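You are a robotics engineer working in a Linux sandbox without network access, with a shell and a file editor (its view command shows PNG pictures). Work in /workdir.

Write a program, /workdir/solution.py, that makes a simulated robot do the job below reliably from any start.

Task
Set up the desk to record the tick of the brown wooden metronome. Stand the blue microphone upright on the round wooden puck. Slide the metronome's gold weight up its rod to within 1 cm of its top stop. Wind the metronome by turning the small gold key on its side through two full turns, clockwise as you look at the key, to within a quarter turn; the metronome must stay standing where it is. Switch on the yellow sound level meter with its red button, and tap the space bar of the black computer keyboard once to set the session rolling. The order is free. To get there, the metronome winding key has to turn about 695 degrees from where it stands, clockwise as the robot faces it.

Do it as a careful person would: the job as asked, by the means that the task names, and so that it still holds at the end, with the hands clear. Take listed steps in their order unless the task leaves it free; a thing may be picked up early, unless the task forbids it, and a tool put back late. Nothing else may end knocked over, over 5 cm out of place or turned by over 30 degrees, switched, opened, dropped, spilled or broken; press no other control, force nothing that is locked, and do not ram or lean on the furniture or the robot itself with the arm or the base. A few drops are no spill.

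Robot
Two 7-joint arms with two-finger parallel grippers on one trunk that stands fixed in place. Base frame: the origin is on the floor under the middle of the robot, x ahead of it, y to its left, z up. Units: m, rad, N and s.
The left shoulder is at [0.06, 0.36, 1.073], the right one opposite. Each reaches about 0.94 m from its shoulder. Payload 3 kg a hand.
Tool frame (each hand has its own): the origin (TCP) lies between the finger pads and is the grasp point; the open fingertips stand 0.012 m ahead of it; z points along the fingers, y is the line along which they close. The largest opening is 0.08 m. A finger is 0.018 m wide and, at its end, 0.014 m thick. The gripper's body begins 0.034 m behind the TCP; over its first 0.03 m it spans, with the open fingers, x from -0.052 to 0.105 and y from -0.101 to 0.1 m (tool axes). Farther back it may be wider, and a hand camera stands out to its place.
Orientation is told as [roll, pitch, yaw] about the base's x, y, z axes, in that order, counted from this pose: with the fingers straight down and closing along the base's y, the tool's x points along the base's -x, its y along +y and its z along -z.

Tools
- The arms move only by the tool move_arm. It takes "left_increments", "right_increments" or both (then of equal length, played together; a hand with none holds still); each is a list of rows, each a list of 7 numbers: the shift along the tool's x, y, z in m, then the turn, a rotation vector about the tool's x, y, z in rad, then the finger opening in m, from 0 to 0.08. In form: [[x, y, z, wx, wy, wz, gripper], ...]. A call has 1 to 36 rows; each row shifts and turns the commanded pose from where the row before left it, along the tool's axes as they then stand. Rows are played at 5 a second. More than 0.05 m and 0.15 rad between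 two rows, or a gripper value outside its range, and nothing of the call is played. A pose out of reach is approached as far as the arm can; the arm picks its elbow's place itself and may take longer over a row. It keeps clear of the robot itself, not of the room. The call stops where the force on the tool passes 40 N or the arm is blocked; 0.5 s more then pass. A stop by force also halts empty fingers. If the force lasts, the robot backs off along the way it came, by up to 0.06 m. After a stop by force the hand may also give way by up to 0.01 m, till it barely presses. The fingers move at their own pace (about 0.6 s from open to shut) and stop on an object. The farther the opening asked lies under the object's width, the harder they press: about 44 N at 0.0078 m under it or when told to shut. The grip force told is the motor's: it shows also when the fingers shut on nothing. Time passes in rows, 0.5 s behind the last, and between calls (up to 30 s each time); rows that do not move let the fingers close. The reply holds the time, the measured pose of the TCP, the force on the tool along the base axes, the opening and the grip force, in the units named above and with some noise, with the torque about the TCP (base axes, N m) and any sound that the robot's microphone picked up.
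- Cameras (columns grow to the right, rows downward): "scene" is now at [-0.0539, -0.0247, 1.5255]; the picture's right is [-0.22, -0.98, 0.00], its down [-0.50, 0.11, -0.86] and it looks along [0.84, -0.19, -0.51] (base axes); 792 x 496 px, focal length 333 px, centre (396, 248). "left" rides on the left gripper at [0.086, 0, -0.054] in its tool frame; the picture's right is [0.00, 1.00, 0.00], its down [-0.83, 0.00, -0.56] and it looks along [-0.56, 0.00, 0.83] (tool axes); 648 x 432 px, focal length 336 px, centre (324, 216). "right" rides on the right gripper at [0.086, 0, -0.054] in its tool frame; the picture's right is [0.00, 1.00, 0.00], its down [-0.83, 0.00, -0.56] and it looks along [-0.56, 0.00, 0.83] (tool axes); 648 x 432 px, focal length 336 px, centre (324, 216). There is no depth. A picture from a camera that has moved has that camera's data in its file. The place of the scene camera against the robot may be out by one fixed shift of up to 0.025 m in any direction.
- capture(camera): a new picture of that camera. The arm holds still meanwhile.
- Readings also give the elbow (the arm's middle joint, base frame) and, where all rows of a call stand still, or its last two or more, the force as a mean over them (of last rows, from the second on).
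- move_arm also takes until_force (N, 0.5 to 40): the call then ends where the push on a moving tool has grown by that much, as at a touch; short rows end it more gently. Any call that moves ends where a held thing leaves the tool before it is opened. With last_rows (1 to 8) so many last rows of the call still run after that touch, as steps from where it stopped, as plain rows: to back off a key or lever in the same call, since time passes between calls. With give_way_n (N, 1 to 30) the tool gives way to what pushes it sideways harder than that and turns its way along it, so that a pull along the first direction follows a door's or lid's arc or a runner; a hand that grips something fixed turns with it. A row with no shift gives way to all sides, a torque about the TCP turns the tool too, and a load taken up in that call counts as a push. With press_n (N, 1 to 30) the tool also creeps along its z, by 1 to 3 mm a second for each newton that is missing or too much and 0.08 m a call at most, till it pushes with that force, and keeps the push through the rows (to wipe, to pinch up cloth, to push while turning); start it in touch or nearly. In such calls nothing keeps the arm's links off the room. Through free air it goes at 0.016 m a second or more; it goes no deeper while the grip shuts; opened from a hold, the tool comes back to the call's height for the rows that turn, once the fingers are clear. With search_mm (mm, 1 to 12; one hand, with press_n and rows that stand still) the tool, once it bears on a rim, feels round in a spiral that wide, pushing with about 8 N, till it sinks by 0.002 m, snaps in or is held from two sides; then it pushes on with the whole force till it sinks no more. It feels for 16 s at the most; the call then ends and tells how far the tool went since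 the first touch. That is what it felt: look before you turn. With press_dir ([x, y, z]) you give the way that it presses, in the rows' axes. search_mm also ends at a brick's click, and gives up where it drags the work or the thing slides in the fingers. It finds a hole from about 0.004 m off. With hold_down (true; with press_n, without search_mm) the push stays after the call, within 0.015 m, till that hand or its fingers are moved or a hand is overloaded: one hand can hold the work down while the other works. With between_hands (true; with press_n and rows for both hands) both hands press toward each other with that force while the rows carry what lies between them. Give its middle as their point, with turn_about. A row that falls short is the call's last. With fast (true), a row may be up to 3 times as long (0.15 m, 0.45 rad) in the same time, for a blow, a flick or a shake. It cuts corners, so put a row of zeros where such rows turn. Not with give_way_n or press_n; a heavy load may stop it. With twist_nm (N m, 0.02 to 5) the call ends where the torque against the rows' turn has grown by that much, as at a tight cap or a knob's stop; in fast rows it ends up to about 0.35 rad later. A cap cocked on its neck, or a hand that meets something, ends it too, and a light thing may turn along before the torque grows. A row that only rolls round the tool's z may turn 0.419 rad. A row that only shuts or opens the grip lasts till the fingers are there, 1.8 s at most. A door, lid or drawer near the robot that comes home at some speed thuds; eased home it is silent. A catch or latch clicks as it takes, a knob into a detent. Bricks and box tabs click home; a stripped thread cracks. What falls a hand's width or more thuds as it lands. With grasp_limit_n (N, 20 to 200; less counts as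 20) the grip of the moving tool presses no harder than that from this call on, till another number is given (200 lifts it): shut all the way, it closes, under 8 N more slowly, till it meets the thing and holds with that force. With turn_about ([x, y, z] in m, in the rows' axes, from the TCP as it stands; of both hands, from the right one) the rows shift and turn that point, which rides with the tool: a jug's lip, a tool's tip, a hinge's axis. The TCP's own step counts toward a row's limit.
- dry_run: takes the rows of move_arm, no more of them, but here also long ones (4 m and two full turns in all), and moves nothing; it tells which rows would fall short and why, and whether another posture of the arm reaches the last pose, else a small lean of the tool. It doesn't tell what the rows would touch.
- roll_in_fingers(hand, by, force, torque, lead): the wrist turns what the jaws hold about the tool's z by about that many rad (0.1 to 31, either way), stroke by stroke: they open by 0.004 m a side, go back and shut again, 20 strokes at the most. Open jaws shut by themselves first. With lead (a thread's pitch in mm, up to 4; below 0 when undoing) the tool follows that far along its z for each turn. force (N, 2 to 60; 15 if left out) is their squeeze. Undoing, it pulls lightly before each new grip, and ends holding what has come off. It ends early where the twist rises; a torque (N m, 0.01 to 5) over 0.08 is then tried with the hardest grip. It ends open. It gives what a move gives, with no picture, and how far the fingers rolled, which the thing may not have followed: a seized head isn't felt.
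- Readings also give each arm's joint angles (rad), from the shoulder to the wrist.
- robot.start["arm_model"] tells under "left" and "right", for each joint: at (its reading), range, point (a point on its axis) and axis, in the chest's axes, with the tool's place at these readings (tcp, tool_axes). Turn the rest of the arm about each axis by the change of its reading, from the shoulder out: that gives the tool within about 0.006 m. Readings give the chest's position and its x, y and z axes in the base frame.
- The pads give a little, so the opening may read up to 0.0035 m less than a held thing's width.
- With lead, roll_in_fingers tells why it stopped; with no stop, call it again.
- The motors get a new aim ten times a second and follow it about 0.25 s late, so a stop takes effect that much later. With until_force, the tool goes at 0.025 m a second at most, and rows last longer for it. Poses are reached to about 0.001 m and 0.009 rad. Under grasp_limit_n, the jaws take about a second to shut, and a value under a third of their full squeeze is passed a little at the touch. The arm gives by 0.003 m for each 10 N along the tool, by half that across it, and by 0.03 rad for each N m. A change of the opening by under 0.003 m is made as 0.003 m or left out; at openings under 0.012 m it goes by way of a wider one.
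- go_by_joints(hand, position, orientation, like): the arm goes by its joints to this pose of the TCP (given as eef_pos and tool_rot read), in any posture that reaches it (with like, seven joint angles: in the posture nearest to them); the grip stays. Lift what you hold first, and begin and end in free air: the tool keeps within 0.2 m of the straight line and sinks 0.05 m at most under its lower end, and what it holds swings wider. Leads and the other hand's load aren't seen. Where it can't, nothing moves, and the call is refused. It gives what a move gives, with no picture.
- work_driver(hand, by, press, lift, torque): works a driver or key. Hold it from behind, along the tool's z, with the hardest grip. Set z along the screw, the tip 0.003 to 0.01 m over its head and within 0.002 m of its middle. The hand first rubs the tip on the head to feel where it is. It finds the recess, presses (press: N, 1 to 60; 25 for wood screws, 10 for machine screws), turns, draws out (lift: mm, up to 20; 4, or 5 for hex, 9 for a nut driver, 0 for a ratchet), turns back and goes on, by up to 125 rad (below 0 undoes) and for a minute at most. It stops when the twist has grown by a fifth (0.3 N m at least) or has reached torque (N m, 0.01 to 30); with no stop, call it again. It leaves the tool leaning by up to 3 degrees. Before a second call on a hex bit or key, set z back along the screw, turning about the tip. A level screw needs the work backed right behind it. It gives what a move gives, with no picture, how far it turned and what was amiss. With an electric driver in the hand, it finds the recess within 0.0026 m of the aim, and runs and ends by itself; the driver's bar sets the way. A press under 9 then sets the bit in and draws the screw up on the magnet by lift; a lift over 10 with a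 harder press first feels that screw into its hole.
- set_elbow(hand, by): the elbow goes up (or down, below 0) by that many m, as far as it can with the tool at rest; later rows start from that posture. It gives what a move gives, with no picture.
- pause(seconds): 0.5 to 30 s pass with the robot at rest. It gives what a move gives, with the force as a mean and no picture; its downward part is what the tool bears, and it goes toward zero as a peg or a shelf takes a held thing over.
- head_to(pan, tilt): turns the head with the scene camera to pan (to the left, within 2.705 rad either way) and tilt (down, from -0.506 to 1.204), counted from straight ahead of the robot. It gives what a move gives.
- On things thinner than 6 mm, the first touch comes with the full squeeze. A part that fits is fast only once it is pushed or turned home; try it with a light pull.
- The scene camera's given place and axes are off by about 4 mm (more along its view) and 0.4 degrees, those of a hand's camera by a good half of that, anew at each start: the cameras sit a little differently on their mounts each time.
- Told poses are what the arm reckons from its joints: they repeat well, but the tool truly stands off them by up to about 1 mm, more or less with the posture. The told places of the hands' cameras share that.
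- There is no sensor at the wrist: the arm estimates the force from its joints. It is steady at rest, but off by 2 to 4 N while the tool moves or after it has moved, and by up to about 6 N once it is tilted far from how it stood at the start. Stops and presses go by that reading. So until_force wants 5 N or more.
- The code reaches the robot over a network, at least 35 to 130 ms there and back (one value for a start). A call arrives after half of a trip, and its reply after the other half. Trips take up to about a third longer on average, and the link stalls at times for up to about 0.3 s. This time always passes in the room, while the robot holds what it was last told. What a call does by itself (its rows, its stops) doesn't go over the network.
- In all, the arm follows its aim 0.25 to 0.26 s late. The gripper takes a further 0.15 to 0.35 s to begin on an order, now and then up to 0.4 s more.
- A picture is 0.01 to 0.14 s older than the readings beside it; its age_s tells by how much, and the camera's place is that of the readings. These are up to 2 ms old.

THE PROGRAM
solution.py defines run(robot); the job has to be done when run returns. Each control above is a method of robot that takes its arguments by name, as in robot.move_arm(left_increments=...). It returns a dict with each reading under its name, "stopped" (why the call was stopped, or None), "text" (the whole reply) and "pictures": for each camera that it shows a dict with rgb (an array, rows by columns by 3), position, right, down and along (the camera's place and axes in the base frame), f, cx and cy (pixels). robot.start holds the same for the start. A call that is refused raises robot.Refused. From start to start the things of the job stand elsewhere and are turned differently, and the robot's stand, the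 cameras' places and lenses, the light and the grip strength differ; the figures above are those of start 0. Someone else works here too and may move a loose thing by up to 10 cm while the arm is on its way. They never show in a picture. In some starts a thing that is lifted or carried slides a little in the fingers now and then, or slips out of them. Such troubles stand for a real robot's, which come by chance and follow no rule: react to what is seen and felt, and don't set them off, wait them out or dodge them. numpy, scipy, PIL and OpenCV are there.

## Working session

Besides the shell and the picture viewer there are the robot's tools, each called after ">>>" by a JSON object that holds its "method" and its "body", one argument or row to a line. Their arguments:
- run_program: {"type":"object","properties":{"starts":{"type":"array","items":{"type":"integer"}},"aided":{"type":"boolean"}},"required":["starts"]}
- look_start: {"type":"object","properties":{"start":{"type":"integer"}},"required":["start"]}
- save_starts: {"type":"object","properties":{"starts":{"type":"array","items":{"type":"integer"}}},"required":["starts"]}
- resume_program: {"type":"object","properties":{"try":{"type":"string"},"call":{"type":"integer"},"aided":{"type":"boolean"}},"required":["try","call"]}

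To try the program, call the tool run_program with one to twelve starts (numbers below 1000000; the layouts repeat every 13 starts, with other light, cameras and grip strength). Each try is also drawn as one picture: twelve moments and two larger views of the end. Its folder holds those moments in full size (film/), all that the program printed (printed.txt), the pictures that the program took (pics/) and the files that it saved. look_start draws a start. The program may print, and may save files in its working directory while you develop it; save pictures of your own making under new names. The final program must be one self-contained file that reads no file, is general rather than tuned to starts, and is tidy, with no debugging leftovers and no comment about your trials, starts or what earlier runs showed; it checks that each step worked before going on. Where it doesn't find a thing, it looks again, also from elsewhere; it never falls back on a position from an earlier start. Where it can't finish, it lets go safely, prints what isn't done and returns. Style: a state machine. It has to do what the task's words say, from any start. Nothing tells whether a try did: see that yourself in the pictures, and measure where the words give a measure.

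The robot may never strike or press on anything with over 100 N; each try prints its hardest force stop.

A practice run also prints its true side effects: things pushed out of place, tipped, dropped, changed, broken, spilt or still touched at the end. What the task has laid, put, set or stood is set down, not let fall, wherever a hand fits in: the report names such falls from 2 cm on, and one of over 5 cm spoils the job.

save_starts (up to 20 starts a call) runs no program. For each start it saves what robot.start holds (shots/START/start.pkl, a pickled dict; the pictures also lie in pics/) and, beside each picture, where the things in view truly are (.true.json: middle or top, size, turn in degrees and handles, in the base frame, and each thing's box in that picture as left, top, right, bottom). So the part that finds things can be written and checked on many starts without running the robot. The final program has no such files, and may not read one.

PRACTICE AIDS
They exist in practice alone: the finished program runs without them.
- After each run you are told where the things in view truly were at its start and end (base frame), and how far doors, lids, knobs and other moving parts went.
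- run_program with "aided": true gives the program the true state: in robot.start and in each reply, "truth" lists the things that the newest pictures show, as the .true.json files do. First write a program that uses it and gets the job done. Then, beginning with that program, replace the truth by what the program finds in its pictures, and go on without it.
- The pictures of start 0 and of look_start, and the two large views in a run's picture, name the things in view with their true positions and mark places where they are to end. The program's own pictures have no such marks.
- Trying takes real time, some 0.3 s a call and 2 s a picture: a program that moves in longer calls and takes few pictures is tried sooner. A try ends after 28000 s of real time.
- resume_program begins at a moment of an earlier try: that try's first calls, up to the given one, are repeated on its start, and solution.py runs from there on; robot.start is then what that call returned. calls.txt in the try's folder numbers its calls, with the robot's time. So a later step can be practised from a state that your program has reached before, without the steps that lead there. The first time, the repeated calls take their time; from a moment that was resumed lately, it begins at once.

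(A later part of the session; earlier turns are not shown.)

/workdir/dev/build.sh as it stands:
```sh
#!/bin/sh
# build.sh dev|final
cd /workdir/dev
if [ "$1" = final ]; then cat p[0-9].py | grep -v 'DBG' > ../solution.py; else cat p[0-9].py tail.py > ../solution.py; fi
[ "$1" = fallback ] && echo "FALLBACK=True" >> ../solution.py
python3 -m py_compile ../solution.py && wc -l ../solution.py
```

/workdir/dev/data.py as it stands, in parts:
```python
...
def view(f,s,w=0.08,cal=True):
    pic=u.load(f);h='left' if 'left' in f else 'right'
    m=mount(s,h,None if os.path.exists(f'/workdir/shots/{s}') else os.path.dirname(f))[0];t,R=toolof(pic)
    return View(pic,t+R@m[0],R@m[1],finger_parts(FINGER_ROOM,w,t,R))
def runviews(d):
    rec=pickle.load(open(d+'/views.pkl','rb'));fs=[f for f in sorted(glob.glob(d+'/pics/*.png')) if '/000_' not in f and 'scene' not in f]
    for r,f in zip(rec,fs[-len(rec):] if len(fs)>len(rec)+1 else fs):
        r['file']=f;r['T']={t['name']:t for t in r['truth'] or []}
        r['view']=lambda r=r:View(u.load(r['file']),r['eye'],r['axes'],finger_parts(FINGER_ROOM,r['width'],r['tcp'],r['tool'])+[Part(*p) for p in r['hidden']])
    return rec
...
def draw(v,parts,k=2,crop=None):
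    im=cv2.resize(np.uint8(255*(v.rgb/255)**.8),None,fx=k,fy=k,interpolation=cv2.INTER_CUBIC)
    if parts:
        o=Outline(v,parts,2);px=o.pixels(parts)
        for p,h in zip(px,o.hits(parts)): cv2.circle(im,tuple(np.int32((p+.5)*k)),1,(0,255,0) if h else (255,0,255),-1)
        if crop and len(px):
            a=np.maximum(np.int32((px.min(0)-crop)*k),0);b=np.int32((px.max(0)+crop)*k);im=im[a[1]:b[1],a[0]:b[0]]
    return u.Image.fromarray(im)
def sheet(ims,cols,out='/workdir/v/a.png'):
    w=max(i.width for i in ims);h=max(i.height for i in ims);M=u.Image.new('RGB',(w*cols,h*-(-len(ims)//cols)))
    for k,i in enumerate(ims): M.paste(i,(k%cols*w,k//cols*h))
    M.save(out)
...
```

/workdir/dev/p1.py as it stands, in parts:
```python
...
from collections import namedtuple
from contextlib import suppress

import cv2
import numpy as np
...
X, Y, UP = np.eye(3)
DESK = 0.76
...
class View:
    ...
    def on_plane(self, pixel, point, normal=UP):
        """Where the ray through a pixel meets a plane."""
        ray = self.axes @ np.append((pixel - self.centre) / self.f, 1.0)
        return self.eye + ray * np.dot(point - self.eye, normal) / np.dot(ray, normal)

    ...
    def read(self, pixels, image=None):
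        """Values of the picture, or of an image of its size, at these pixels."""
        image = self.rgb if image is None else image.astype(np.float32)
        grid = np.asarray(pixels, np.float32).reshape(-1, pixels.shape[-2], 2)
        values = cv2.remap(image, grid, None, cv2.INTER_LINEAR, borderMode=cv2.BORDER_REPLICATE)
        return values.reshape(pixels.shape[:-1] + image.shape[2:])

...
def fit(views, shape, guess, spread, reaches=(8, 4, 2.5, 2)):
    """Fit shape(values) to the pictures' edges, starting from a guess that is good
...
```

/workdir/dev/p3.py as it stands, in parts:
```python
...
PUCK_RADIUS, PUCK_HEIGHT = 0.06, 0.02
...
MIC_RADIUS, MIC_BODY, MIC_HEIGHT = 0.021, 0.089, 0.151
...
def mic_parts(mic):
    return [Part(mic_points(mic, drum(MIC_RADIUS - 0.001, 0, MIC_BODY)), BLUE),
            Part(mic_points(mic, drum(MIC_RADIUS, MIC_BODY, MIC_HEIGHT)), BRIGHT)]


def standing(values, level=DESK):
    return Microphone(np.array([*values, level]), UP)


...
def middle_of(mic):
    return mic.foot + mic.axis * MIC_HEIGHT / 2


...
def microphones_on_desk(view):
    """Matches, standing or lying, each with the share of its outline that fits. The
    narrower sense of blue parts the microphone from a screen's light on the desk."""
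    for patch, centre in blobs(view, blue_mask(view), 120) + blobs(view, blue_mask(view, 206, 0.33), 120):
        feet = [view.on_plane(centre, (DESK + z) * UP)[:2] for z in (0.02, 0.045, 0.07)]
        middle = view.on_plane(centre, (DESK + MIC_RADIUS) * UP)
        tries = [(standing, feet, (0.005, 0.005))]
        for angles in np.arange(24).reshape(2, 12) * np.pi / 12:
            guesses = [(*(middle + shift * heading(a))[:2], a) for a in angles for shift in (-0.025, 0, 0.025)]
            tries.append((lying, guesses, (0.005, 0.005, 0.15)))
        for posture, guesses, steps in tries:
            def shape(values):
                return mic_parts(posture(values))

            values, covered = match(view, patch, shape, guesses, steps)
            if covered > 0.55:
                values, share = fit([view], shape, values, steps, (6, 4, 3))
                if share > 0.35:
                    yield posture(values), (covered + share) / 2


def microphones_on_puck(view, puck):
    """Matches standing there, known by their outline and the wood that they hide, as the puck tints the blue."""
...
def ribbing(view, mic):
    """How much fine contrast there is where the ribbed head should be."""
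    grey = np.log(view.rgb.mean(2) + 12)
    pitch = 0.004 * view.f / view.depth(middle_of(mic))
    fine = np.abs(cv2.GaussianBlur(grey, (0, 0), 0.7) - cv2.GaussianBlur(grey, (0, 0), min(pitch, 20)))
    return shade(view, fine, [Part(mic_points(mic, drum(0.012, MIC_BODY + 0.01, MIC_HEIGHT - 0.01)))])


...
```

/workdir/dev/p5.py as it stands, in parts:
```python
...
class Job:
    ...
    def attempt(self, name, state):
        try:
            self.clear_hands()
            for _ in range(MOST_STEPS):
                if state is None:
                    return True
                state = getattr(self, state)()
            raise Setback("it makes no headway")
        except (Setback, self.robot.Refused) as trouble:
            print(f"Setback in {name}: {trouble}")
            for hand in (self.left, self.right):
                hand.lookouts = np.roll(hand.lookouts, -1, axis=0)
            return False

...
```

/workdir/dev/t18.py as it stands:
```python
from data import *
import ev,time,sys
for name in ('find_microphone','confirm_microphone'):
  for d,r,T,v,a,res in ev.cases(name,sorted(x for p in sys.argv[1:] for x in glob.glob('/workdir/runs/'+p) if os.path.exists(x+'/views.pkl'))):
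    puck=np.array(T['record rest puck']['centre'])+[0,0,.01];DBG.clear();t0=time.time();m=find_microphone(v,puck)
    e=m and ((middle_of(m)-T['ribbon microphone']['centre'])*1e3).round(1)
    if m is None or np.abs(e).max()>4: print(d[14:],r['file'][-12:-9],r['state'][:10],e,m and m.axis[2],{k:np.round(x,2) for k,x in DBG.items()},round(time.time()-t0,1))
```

>>> {"method": "run_program", "body": {
  "starts": [1,6],
  "aided": true
}}

```text
start 1: the program ran to its end; ended at 156 s after 96 calls; force stops 0; side effects: none; picture: runs/019_start1/film.png
truly, at the start (base frame, m): ribbon microphone middle [0.896, 0.307, 0.835], turned 137.0 degrees; record rest puck middle [0.898, 0.084, 0.77], turned 72.0 degrees; metronome weight middle [0.75, -0.23, 0.902], slid to 0.04 (shut 0.0, open 0.075); metronome winding key middle [0.679, -0.28, 0.79], turned to 25.0 degrees (shut 0.0, open 360.0); level meter power button middle [0.882, -0.09, 0.791], slid to -0.0 (shut 0.0, open 0.003); space bar middle [0.688, 0.18, 0.784], slid to -0.0 (shut 0.0, open 0.004); alt key middle [0.689, 0.25, 0.784], slid to -0.0 (shut 0.0, open 0.004); metronome rod middle [0.75, -0.23, 0.877], turned to 0.0 degrees (shut 0.0, open 22.0); system key middle [0.689, 0.274, 0.784], slid to -0.0 (shut 0.0, open 0.004); v key middle [0.707, 0.201, 0.784], slid to -0.0 (shut 0.0, open 0.004); c key middle [0.707, 0.22, 0.784], slid to -0.0 (shut 0.0, open 0.004); b key middle [0.706, 0.182, 0.784], slid to -0.0 (shut 0.0, open 0.004); x key middle [0.707, 0.238, 0.784], slid to -0.0 (shut 0.0, open 0.004); n key middle [0.706, 0.164, 0.784], slid to -0.0 (shut 0.0, open 0.004); z key middle [0.707, 0.257, 0.784], slid to -0.0 (shut 0.0, open 0.004); control key middle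 [0.689, 0.297, 0.784], slid to -0.0 (shut 0.0, open 0.004)
truly, at the end (base frame, m): ribbon microphone middle [0.93, 0.097, 0.855], turned 124.0 degrees; record rest puck middle [0.898, 0.084, 0.77], turned 72.0 degrees; metronome weight middle [0.75, -0.23, 0.902], slid to 0.04 (shut 0.0, open 0.075); metronome winding key middle [0.679, -0.28, 0.79], turned to 25.0 degrees (shut 0.0, open 360.0); level meter power button middle [0.882, -0.09, 0.791], slid to -0.0 (shut 0.0, open 0.003); space bar middle [0.688, 0.18, 0.784], slid to -0.0 (shut 0.0, open 0.004); metronome rod middle [0.75, -0.23, 0.877], turned to 0.0 degrees (shut 0.0, open 22.0); control key middle [0.689, 0.297, 0.784], slid to -0.0 (shut 0.0, open 0.004); system key middle [0.689, 0.274, 0.784], slid to -0.0 (shut 0.0, open 0.004); alt key middle [0.689, 0.25, 0.784], slid to -0.0 (shut 0.0, open 0.004); shift key middle [0.708, 0.288, 0.784], slid to -0.0 (shut 0.0, open 0.004); z key middle [0.707, 0.257, 0.784], slid to -0.0 (shut 0.0, open 0.004); x key middle [0.707, 0.238, 0.784], slid to -0.0 (shut 0.0, open 0.004); caps key middle [0.727, 0.292, 0.784], slid to -0.0 (shut 0.0, open 0.004); metronome middle [0.75, -0.269, 0.86], turned 180.0 degrees; a key middle [0.726, 0.266, 0.784], slid to -0.0 (shut 0.0, open 0.004)
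truly, parts that move: metronome weight slides from 0 (shut) to 75 (open) mm: 40 at the start, 40 to 40 on the way, 40 at the end; metronome winding key turns from 0 (shut) to 360 (open) degrees: 25 at the start, 25 to 25 on the way, 25 at the end; level meter power button slides from 0 (shut) to 3 (open) mm: -0 at the start, -0 to -0 on the way, -0 at the end; space bar slides from 0 (shut) to 4 (open) mm: -0 at the start, -0 to -0 on the way, -0 at the end; alt key slides from 0 (shut) to 4 (open) mm: -0 at the start, -0 to -0 on the way, -0 at the end; metronome rod turns from 0 (shut) to 22 (open) degrees: 0 at the start, 0 to 0 on the way, 0 at the end; system key slides from 0 (shut) to 4 (open) mm: -0 at the start, -0 to -0 on the way, -0 at the end; v key slides from 0 (shut) to 4 (open) mm: -0 at the start, -0 to -0 on the way, -0 at the end
Setback in standing the microphone on the puck: the microphone is out of sight
Setback in standing the microphone on the puck: the microphone is out of sight
Setback in standing the microphone on the puck: the microphone is out of sight
Setback in standing the microphone on the puck: the microphone is out of sight
Setback in standing the microphone on the puck: the microphone is out of sight
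Setback in standing the microphone on the puck: the microphone is out of sight
Setback in standing the microphone on the puck: the microphone is out of sight
Not done: standing the microphone on the puck

start 6: the program ran to its end; ended at 104 s after 69 calls; force stops 0; side effects: none; picture: runs/019_start6/film.png
truly, at the start (base frame, m): ribbon microphone middle [0.781, 0.218, 0.835], turned -123.0 degrees; record rest puck middle [0.77, 0.08, 0.77], turned -90.0 degrees; metronome weight middle [0.65, -0.23, 0.902], slid to 0.04 (shut 0.0, open 0.075); metronome winding key middle [0.579, -0.28, 0.79], turned to 25.0 degrees (shut 0.0, open 360.0); level meter power button middle [0.782, -0.09, 0.791], slid to -0.0 (shut 0.0, open 0.003); space bar middle [0.588, 0.18, 0.784], slid to -0.0 (shut 0.0, open 0.004); metronome rod middle [0.65, -0.23, 0.877], turned to 0.0 degrees (shut 0.0, open 22.0); metronome middle [0.65, -0.269, 0.86], turned 180.0 degrees; h key middle [0.625, 0.173, 0.784], slid to -0.0 (shut 0.0, open 0.004); j key middle [0.625, 0.154, 0.784], slid to -0.0 (shut 0.0, open 0.004); u key middle [0.643, 0.159, 0.784], slid to -0.0 (shut 0.0, open 0.004); n key middle [0.606, 0.164, 0.784], slid to -0.0 (shut 0.0, open 0.004); y key middle [0.644, 0.177, 0.784], slid to -0.0 (shut 0.0, open 0.004); b key middle [0.606, 0.183, 0.784], slid to -0.0 (shut 0.0, open 0.004); g key middle [0.625, 0.192, 0.784], slid to -0.0 (shut 0.0, open 0.004); m key middle [0.606, 0.145, 0.784], slid to -0.0 (shut 0.0, open 0.004)
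truly, at the end (base frame, m): ribbon microphone middle [0.771, 0.08, 0.855], turned -132.0 degrees; record rest puck middle [0.77, 0.08, 0.77], turned -90.0 degrees; metronome weight middle [0.65, -0.23, 0.902], slid to 0.04 (shut 0.0, open 0.075); metronome winding key middle [0.579, -0.28, 0.79], turned to 25.0 degrees (shut 0.0, open 360.0); level meter power button middle [0.782, -0.09, 0.791], slid to -0.0 (shut 0.0, open 0.003); space bar middle [0.588, 0.18, 0.784], slid to -0.0 (shut 0.0, open 0.004); metronome rod middle [0.65, -0.23, 0.877], turned to 0.0 degrees (shut 0.0, open 22.0); metronome middle [0.65, -0.269, 0.86], turned 180.0 degrees; control key middle [0.589, 0.297, 0.784], slid to -0.0 (shut 0.0, open 0.004); system key middle [0.589, 0.274, 0.784], slid to -0.0 (shut 0.0, open 0.004); shift key middle [0.608, 0.288, 0.784], slid to -0.0 (shut 0.0, open 0.004); alt key middle [0.589, 0.251, 0.784], slid to -0.0 (shut 0.0, open 0.004); caps key middle [0.627, 0.292, 0.784], slid to -0.0 (shut 0.0, open 0.004); z key middle [0.607, 0.257, 0.784], slid to -0.0 (shut 0.0, open 0.004); a key middle [0.626, 0.266, 0.784], slid to -0.0 (shut 0.0, open 0.004); tab key middle [0.645, 0.294, 0.784], slid to -0.0 (shut 0.0, open 0.004)
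truly, parts that move: metronome weight slides from 0 (shut) to 75 (open) mm: 40 at the start, 40 to 40 on the way, 40 at the end; metronome winding key turns from 0 (shut) to 360 (open) degrees: 25 at the start, 25 to 25 on the way, 25 at the end; level meter power button slides from 0 (shut) to 3 (open) mm: -0 at the start, -0 to -0 on the way, -0 at the end; space bar slides from 0 (shut) to 4 (open) mm: -0 at the start, -0 to -0 on the way, -0 at the end; metronome rod turns from 0 (shut) to 22 (open) degrees: 0 at the start, 0 to 0 on the way, 0 at the end; h key slides from 0 (shut) to 4 (open) mm: -0 at the start, -0 to -0 on the way, -0 at the end; j key slides from 0 (shut) to 4 (open) mm: -0 at the start, -0 to -0 on the way, -0 at the end; u key slides from 0 (shut) to 4 (open) mm: -0 at the start, -0 to -0 on the way, -0 at the end
Setback in standing the microphone on the puck: the microphone is out of sight
The desk is set up.
```

```bash
cd /workdir/dev && cat > t29.py <<'E'
from data import *
import sys
ims=[]
for d,mx in (('019_start1',2),('019_start6',1)):
  rec=runviews('/workdir/runs/'+d);n0=len(ims)
  for i,r in enumerate(rec):
    for n,a,res in r['finds']:
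        if n=='find_microphone' and res is None and r['state']!='approach_microphone' and len(ims)<n0+mx:
            v=r['view']();t=r['T'].get('ribbon microphone');puck=a[0]
            def shape(values): return [part._replace(tint=None) for part in mic_parts(standing(values, puck[2]))]
            val,sh=fit([v],shape,t['centre'][:2],(0.008,0.008),(12,8,5,3))
            print(d,i,r['state'],t['centre'],val,sh,[(np.round(middle_of(m),3),round(s,2),round(ribbing(v,m),2)) for m,s in (*microphones_on_puck(v,puck),*microphones_on_desk(v))][:3])
            ims.append(draw(v,shape(val),1).resize((520,346)))
sheet(ims,3)
E
python3 t29.py | cut -c1-300
```

```text
019_start1 17 grasp_microphone [0.93, 0.097, 0.855] [0.9308 0.0946] 0.6720647773279352 []
019_start1 23 grasp_microphone [0.93, 0.097, 0.855] [0.9311 0.0948] 0.5384615384615384 []
019_start6 17 grasp_microphone [0.746, 0.061, 0.855] [0.745  0.0608] 0.6028880866425993 [(array([0.756, 0.052, 0.836]), np.float64(0.64), 0.41), (array([0.757, 0.052, 0.836]), np.float64(0.62), 0.41)]
```

View /workdir/v/a.png

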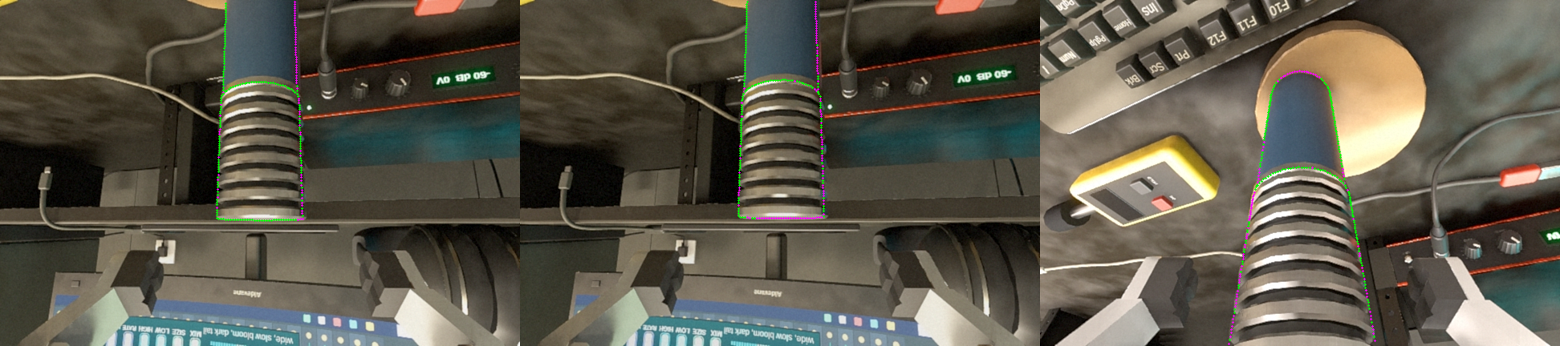

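```bash
cd /workdir/dev && python3 - <<'E'
def sub(f,old,new):
    s=open(f).read();assert s.count(old)==1,(f,old,s.count(old));open(f,'w').write(s.replace(old,new))
sub('p3.py','''        feet = [view.on_plane(centre, (DESK + z) * UP)[:2] for z in (0.02, 0.045, 0.07)]
        middle = view.on_plane(centre, (DESK + MIC_RADIUS) * UP)
        tries = [(standing, feet, (0.005, 0.005))]
''','''        feet = [view.on_plane(centre, (DESK + z) * UP)[:2] for z in (0.02, 0.045, 0.07, 0.09)]
        middle = view.on_plane(centre, (DESK + MIC_RADIUS) * UP)
        tries = [(partial(standing, level=level), feet, (0.005, 0.005)) for level in (DESK, DESK + PUCK_HEIGHT)]
''')
sub('p1.py','from contextlib import suppress\n','from contextlib import suppress\nfrom functools import partial\n')
E
sed -i 's/microphones_on_desk/blue_microphones/' p3.py t2*.py; time python3 t18.py '006*' '009*' '010*' '011*' '014*' '015*' '018*' '019*' | cut -c1-150 | head -40
```

```text
009_start1 134 aim_at_mic None None {'scores': array([], dtype=float64)} 0.4
009_start15 132 grasp_micr [-4.2 -0.   0.5] 1.0 {'scores': array([0.78, 0.78])} 0.8
011_start11 067 approach_m [-7.7  3.4  0.5] 1.0 {'scores': array([0.77, 0.66, 0.77])} 0.9
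011_start7 017 approach_m [4.4 0.9 0. ] 0.0 {'scores': array([0.77, 0.8 ])} 0.8
015_start2 085 approach_m None None {'scores': array([], dtype=float64)} 1.2
015_start7 017 approach_m [4.3 0.7 0. ] 0.0 {'scores': array([0.76, 0.79])} 0.6
015_start7 062 approach_m [4.2 0.2 0. ] 0.0 {'scores': array([0.81, 0.8 ])} 0.4
018_start3 036 approach_m None None {'scores': array([], dtype=float64)} 0.6
019_start1 051 approach_m None None {'scores': array([], dtype=float64)} 0.7
019_start1 098 approach_m None None {'scores': array([], dtype=float64)} 0.7
real	2m34.666s
user	2m32.574s
sys	0m1.829s
```

```bash
cd /workdir/dev && python3 - <<'E'
def sub(f,old,new):
    s=open(f).read();assert s.count(old)==1,(f,old,s.count(old));open(f,'w').write(s.replace(old,new))
sub('p5.py','except (Setback, self.robot.Refused) as trouble:','except (Setback, self.robot.Refused, ValueError, cv2.error) as trouble:')
E
./build.sh final && cp ../solution.py ../final_v1.py.txt && awk 'length>120{print FNR": "length}' ../solution.py; grep -n -i -E "DBG|truth|debug|open\(|start [0-9]" ../solution.py; sed -n '/^def blue_microphones/,/^# ---.*hands/p' ../solution.py
```

```text
1247 ../solution.py
def blue_microphones(view):
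    """Matches, standing or lying, each with the share of its outline that fits. The
    narrower sense of blue parts the microphone from a screen's light on the desk."""
    for patch, centre in blobs(view, blue_mask(view), 120) + blobs(view, blue_mask(view, 206, 0.33), 120):
        feet = [view.on_plane(centre, (DESK + z) * UP)[:2] for z in (0.02, 0.045, 0.07, 0.09)]
        middle = view.on_plane(centre, (DESK + MIC_RADIUS) * UP)
        tries = [(partial(standing, level=level), feet, (0.005, 0.005)) for level in (DESK, DESK + PUCK_HEIGHT)]
        for angles in np.arange(24).reshape(2, 12) * np.pi / 12:
            guesses = [(*(middle + shift * heading(a))[:2], a) for a in angles for shift in (-0.025, 0, 0.025)]
            tries.append((lying, guesses, (0.005, 0.005, 0.15)))
        for posture, guesses, steps in tries:
            def shape(values):
                return mic_parts(posture(values))

            values, covered = match(view, patch, shape, guesses, steps)
            if covered > 0.55:
                values, share = fit([view], shape, values, steps, (6, 4, 3))
                if share > 0.35:
                    yield posture(values), (covered + share) / 2


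def microphones_on_puck(view, puck):
    """Matches standing there, known by their outline and the wood that they hide, as the puck tints the blue."""
    top, wood = view.cover([puck_top(puck)]) & view.free, pale_wood(view)
    if not top.any():
        return

    def shape(values):
        return [part._replace(tint=None) for part in mic_parts(standing(values, puck[2]))]

    def hiding(values):
        body, head = (view.cover([part]) for part in shape(values))
        return np.sum(np.percentile(wood[top], 70) / 2 - wood[body & ~head & top]) / top.sum()

    guesses = np.vstack([np.zeros(3), disc(0.018, 0, 6), disc(0.038, 0, 12)])[:, :2] + puck[:2]
    for guess in sorted(guesses, key=hiding)[-5:]:
        values, share = fit([view], shape, guess, (0.008, 0.008), (12, 8, 5, 3))
        if share > 0.6 and hiding(values) > 0.01:
            yield standing(values, puck[2]), share


def ribbing(view, mic):
    """How much fine contrast there is where the ribbed head should be."""
    grey = np.log(view.rgb.mean(2) + 12)
    pitch = 0.004 * view.f / view.depth(middle_of(mic))
    fine = np.abs(cv2.GaussianBlur(grey, (0, 0), 0.7) - cv2.GaussianBlur(grey, (0, 0), min(pitch, 20)))
    return shade(view, fine, [Part(mic_points(mic, drum(0.012, MIC_BODY + 0.01, MIC_HEIGHT - 0.01)))])


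def find_microphone(view, puck):
    def plausible(mic):
        in_range = all(low < v < high for v, (low, high) in zip(middle_of(mic), MIC_RANGE))
        borne = mic.axis[2] < 0.5 or (span(mic.foot, puck) < PUCK_RADIUS) == (mic.foot[2] > DESK)
        return in_range and borne and ribbing(view, mic) > 0.06

    matches = [found for found in (*microphones_on_puck(view, puck), *blue_microphones(view)) if plausible(found[0])]
    return max(matches, key=lambda found: found[1])[0] if matches else None


def find_held_microphone(view, mic, tcp, axes):
    """The microphone in the fingers, where it may have slid and tilted since it was mic."""
    def moved(values):
        slide, shift, tilt = values
        swing = turn(axes[:, 1], tilt)
        offset = mic.foot - tcp - slide * mic.axis + shift * np.cross(axes[:, 1], mic.axis)
        return Microphone(tcp + swing @ offset, swing @ mic.axis)

    def shape(values):
        return mic_parts(moved(values))

    trials = [(slide, 0, tilt) for slide in np.arange(-0.004, 0.025, 0.004) for tilt in np.linspace(-0.3, 0.3, 9)]
    blue = blue_mask(view) & view.free & view.cover([Part(np.vstack([shape(t)[0].corners for t in trials]))])
    trials.sort(key=lambda trial: overlap(view, blue, shape(trial)))
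    fits = [fit([view], shape, trial, (0.003, 0.002, 0.04), (6, 4, 3)) for trial in trials[-8:]]
    values, share = max(fits, key=lambda found: found[1] + 2 * overlap(view, blue, shape(found[0])))
    return moved(values) if share > 0.35 else None


# --------------------------------------------------------------------- hands
```

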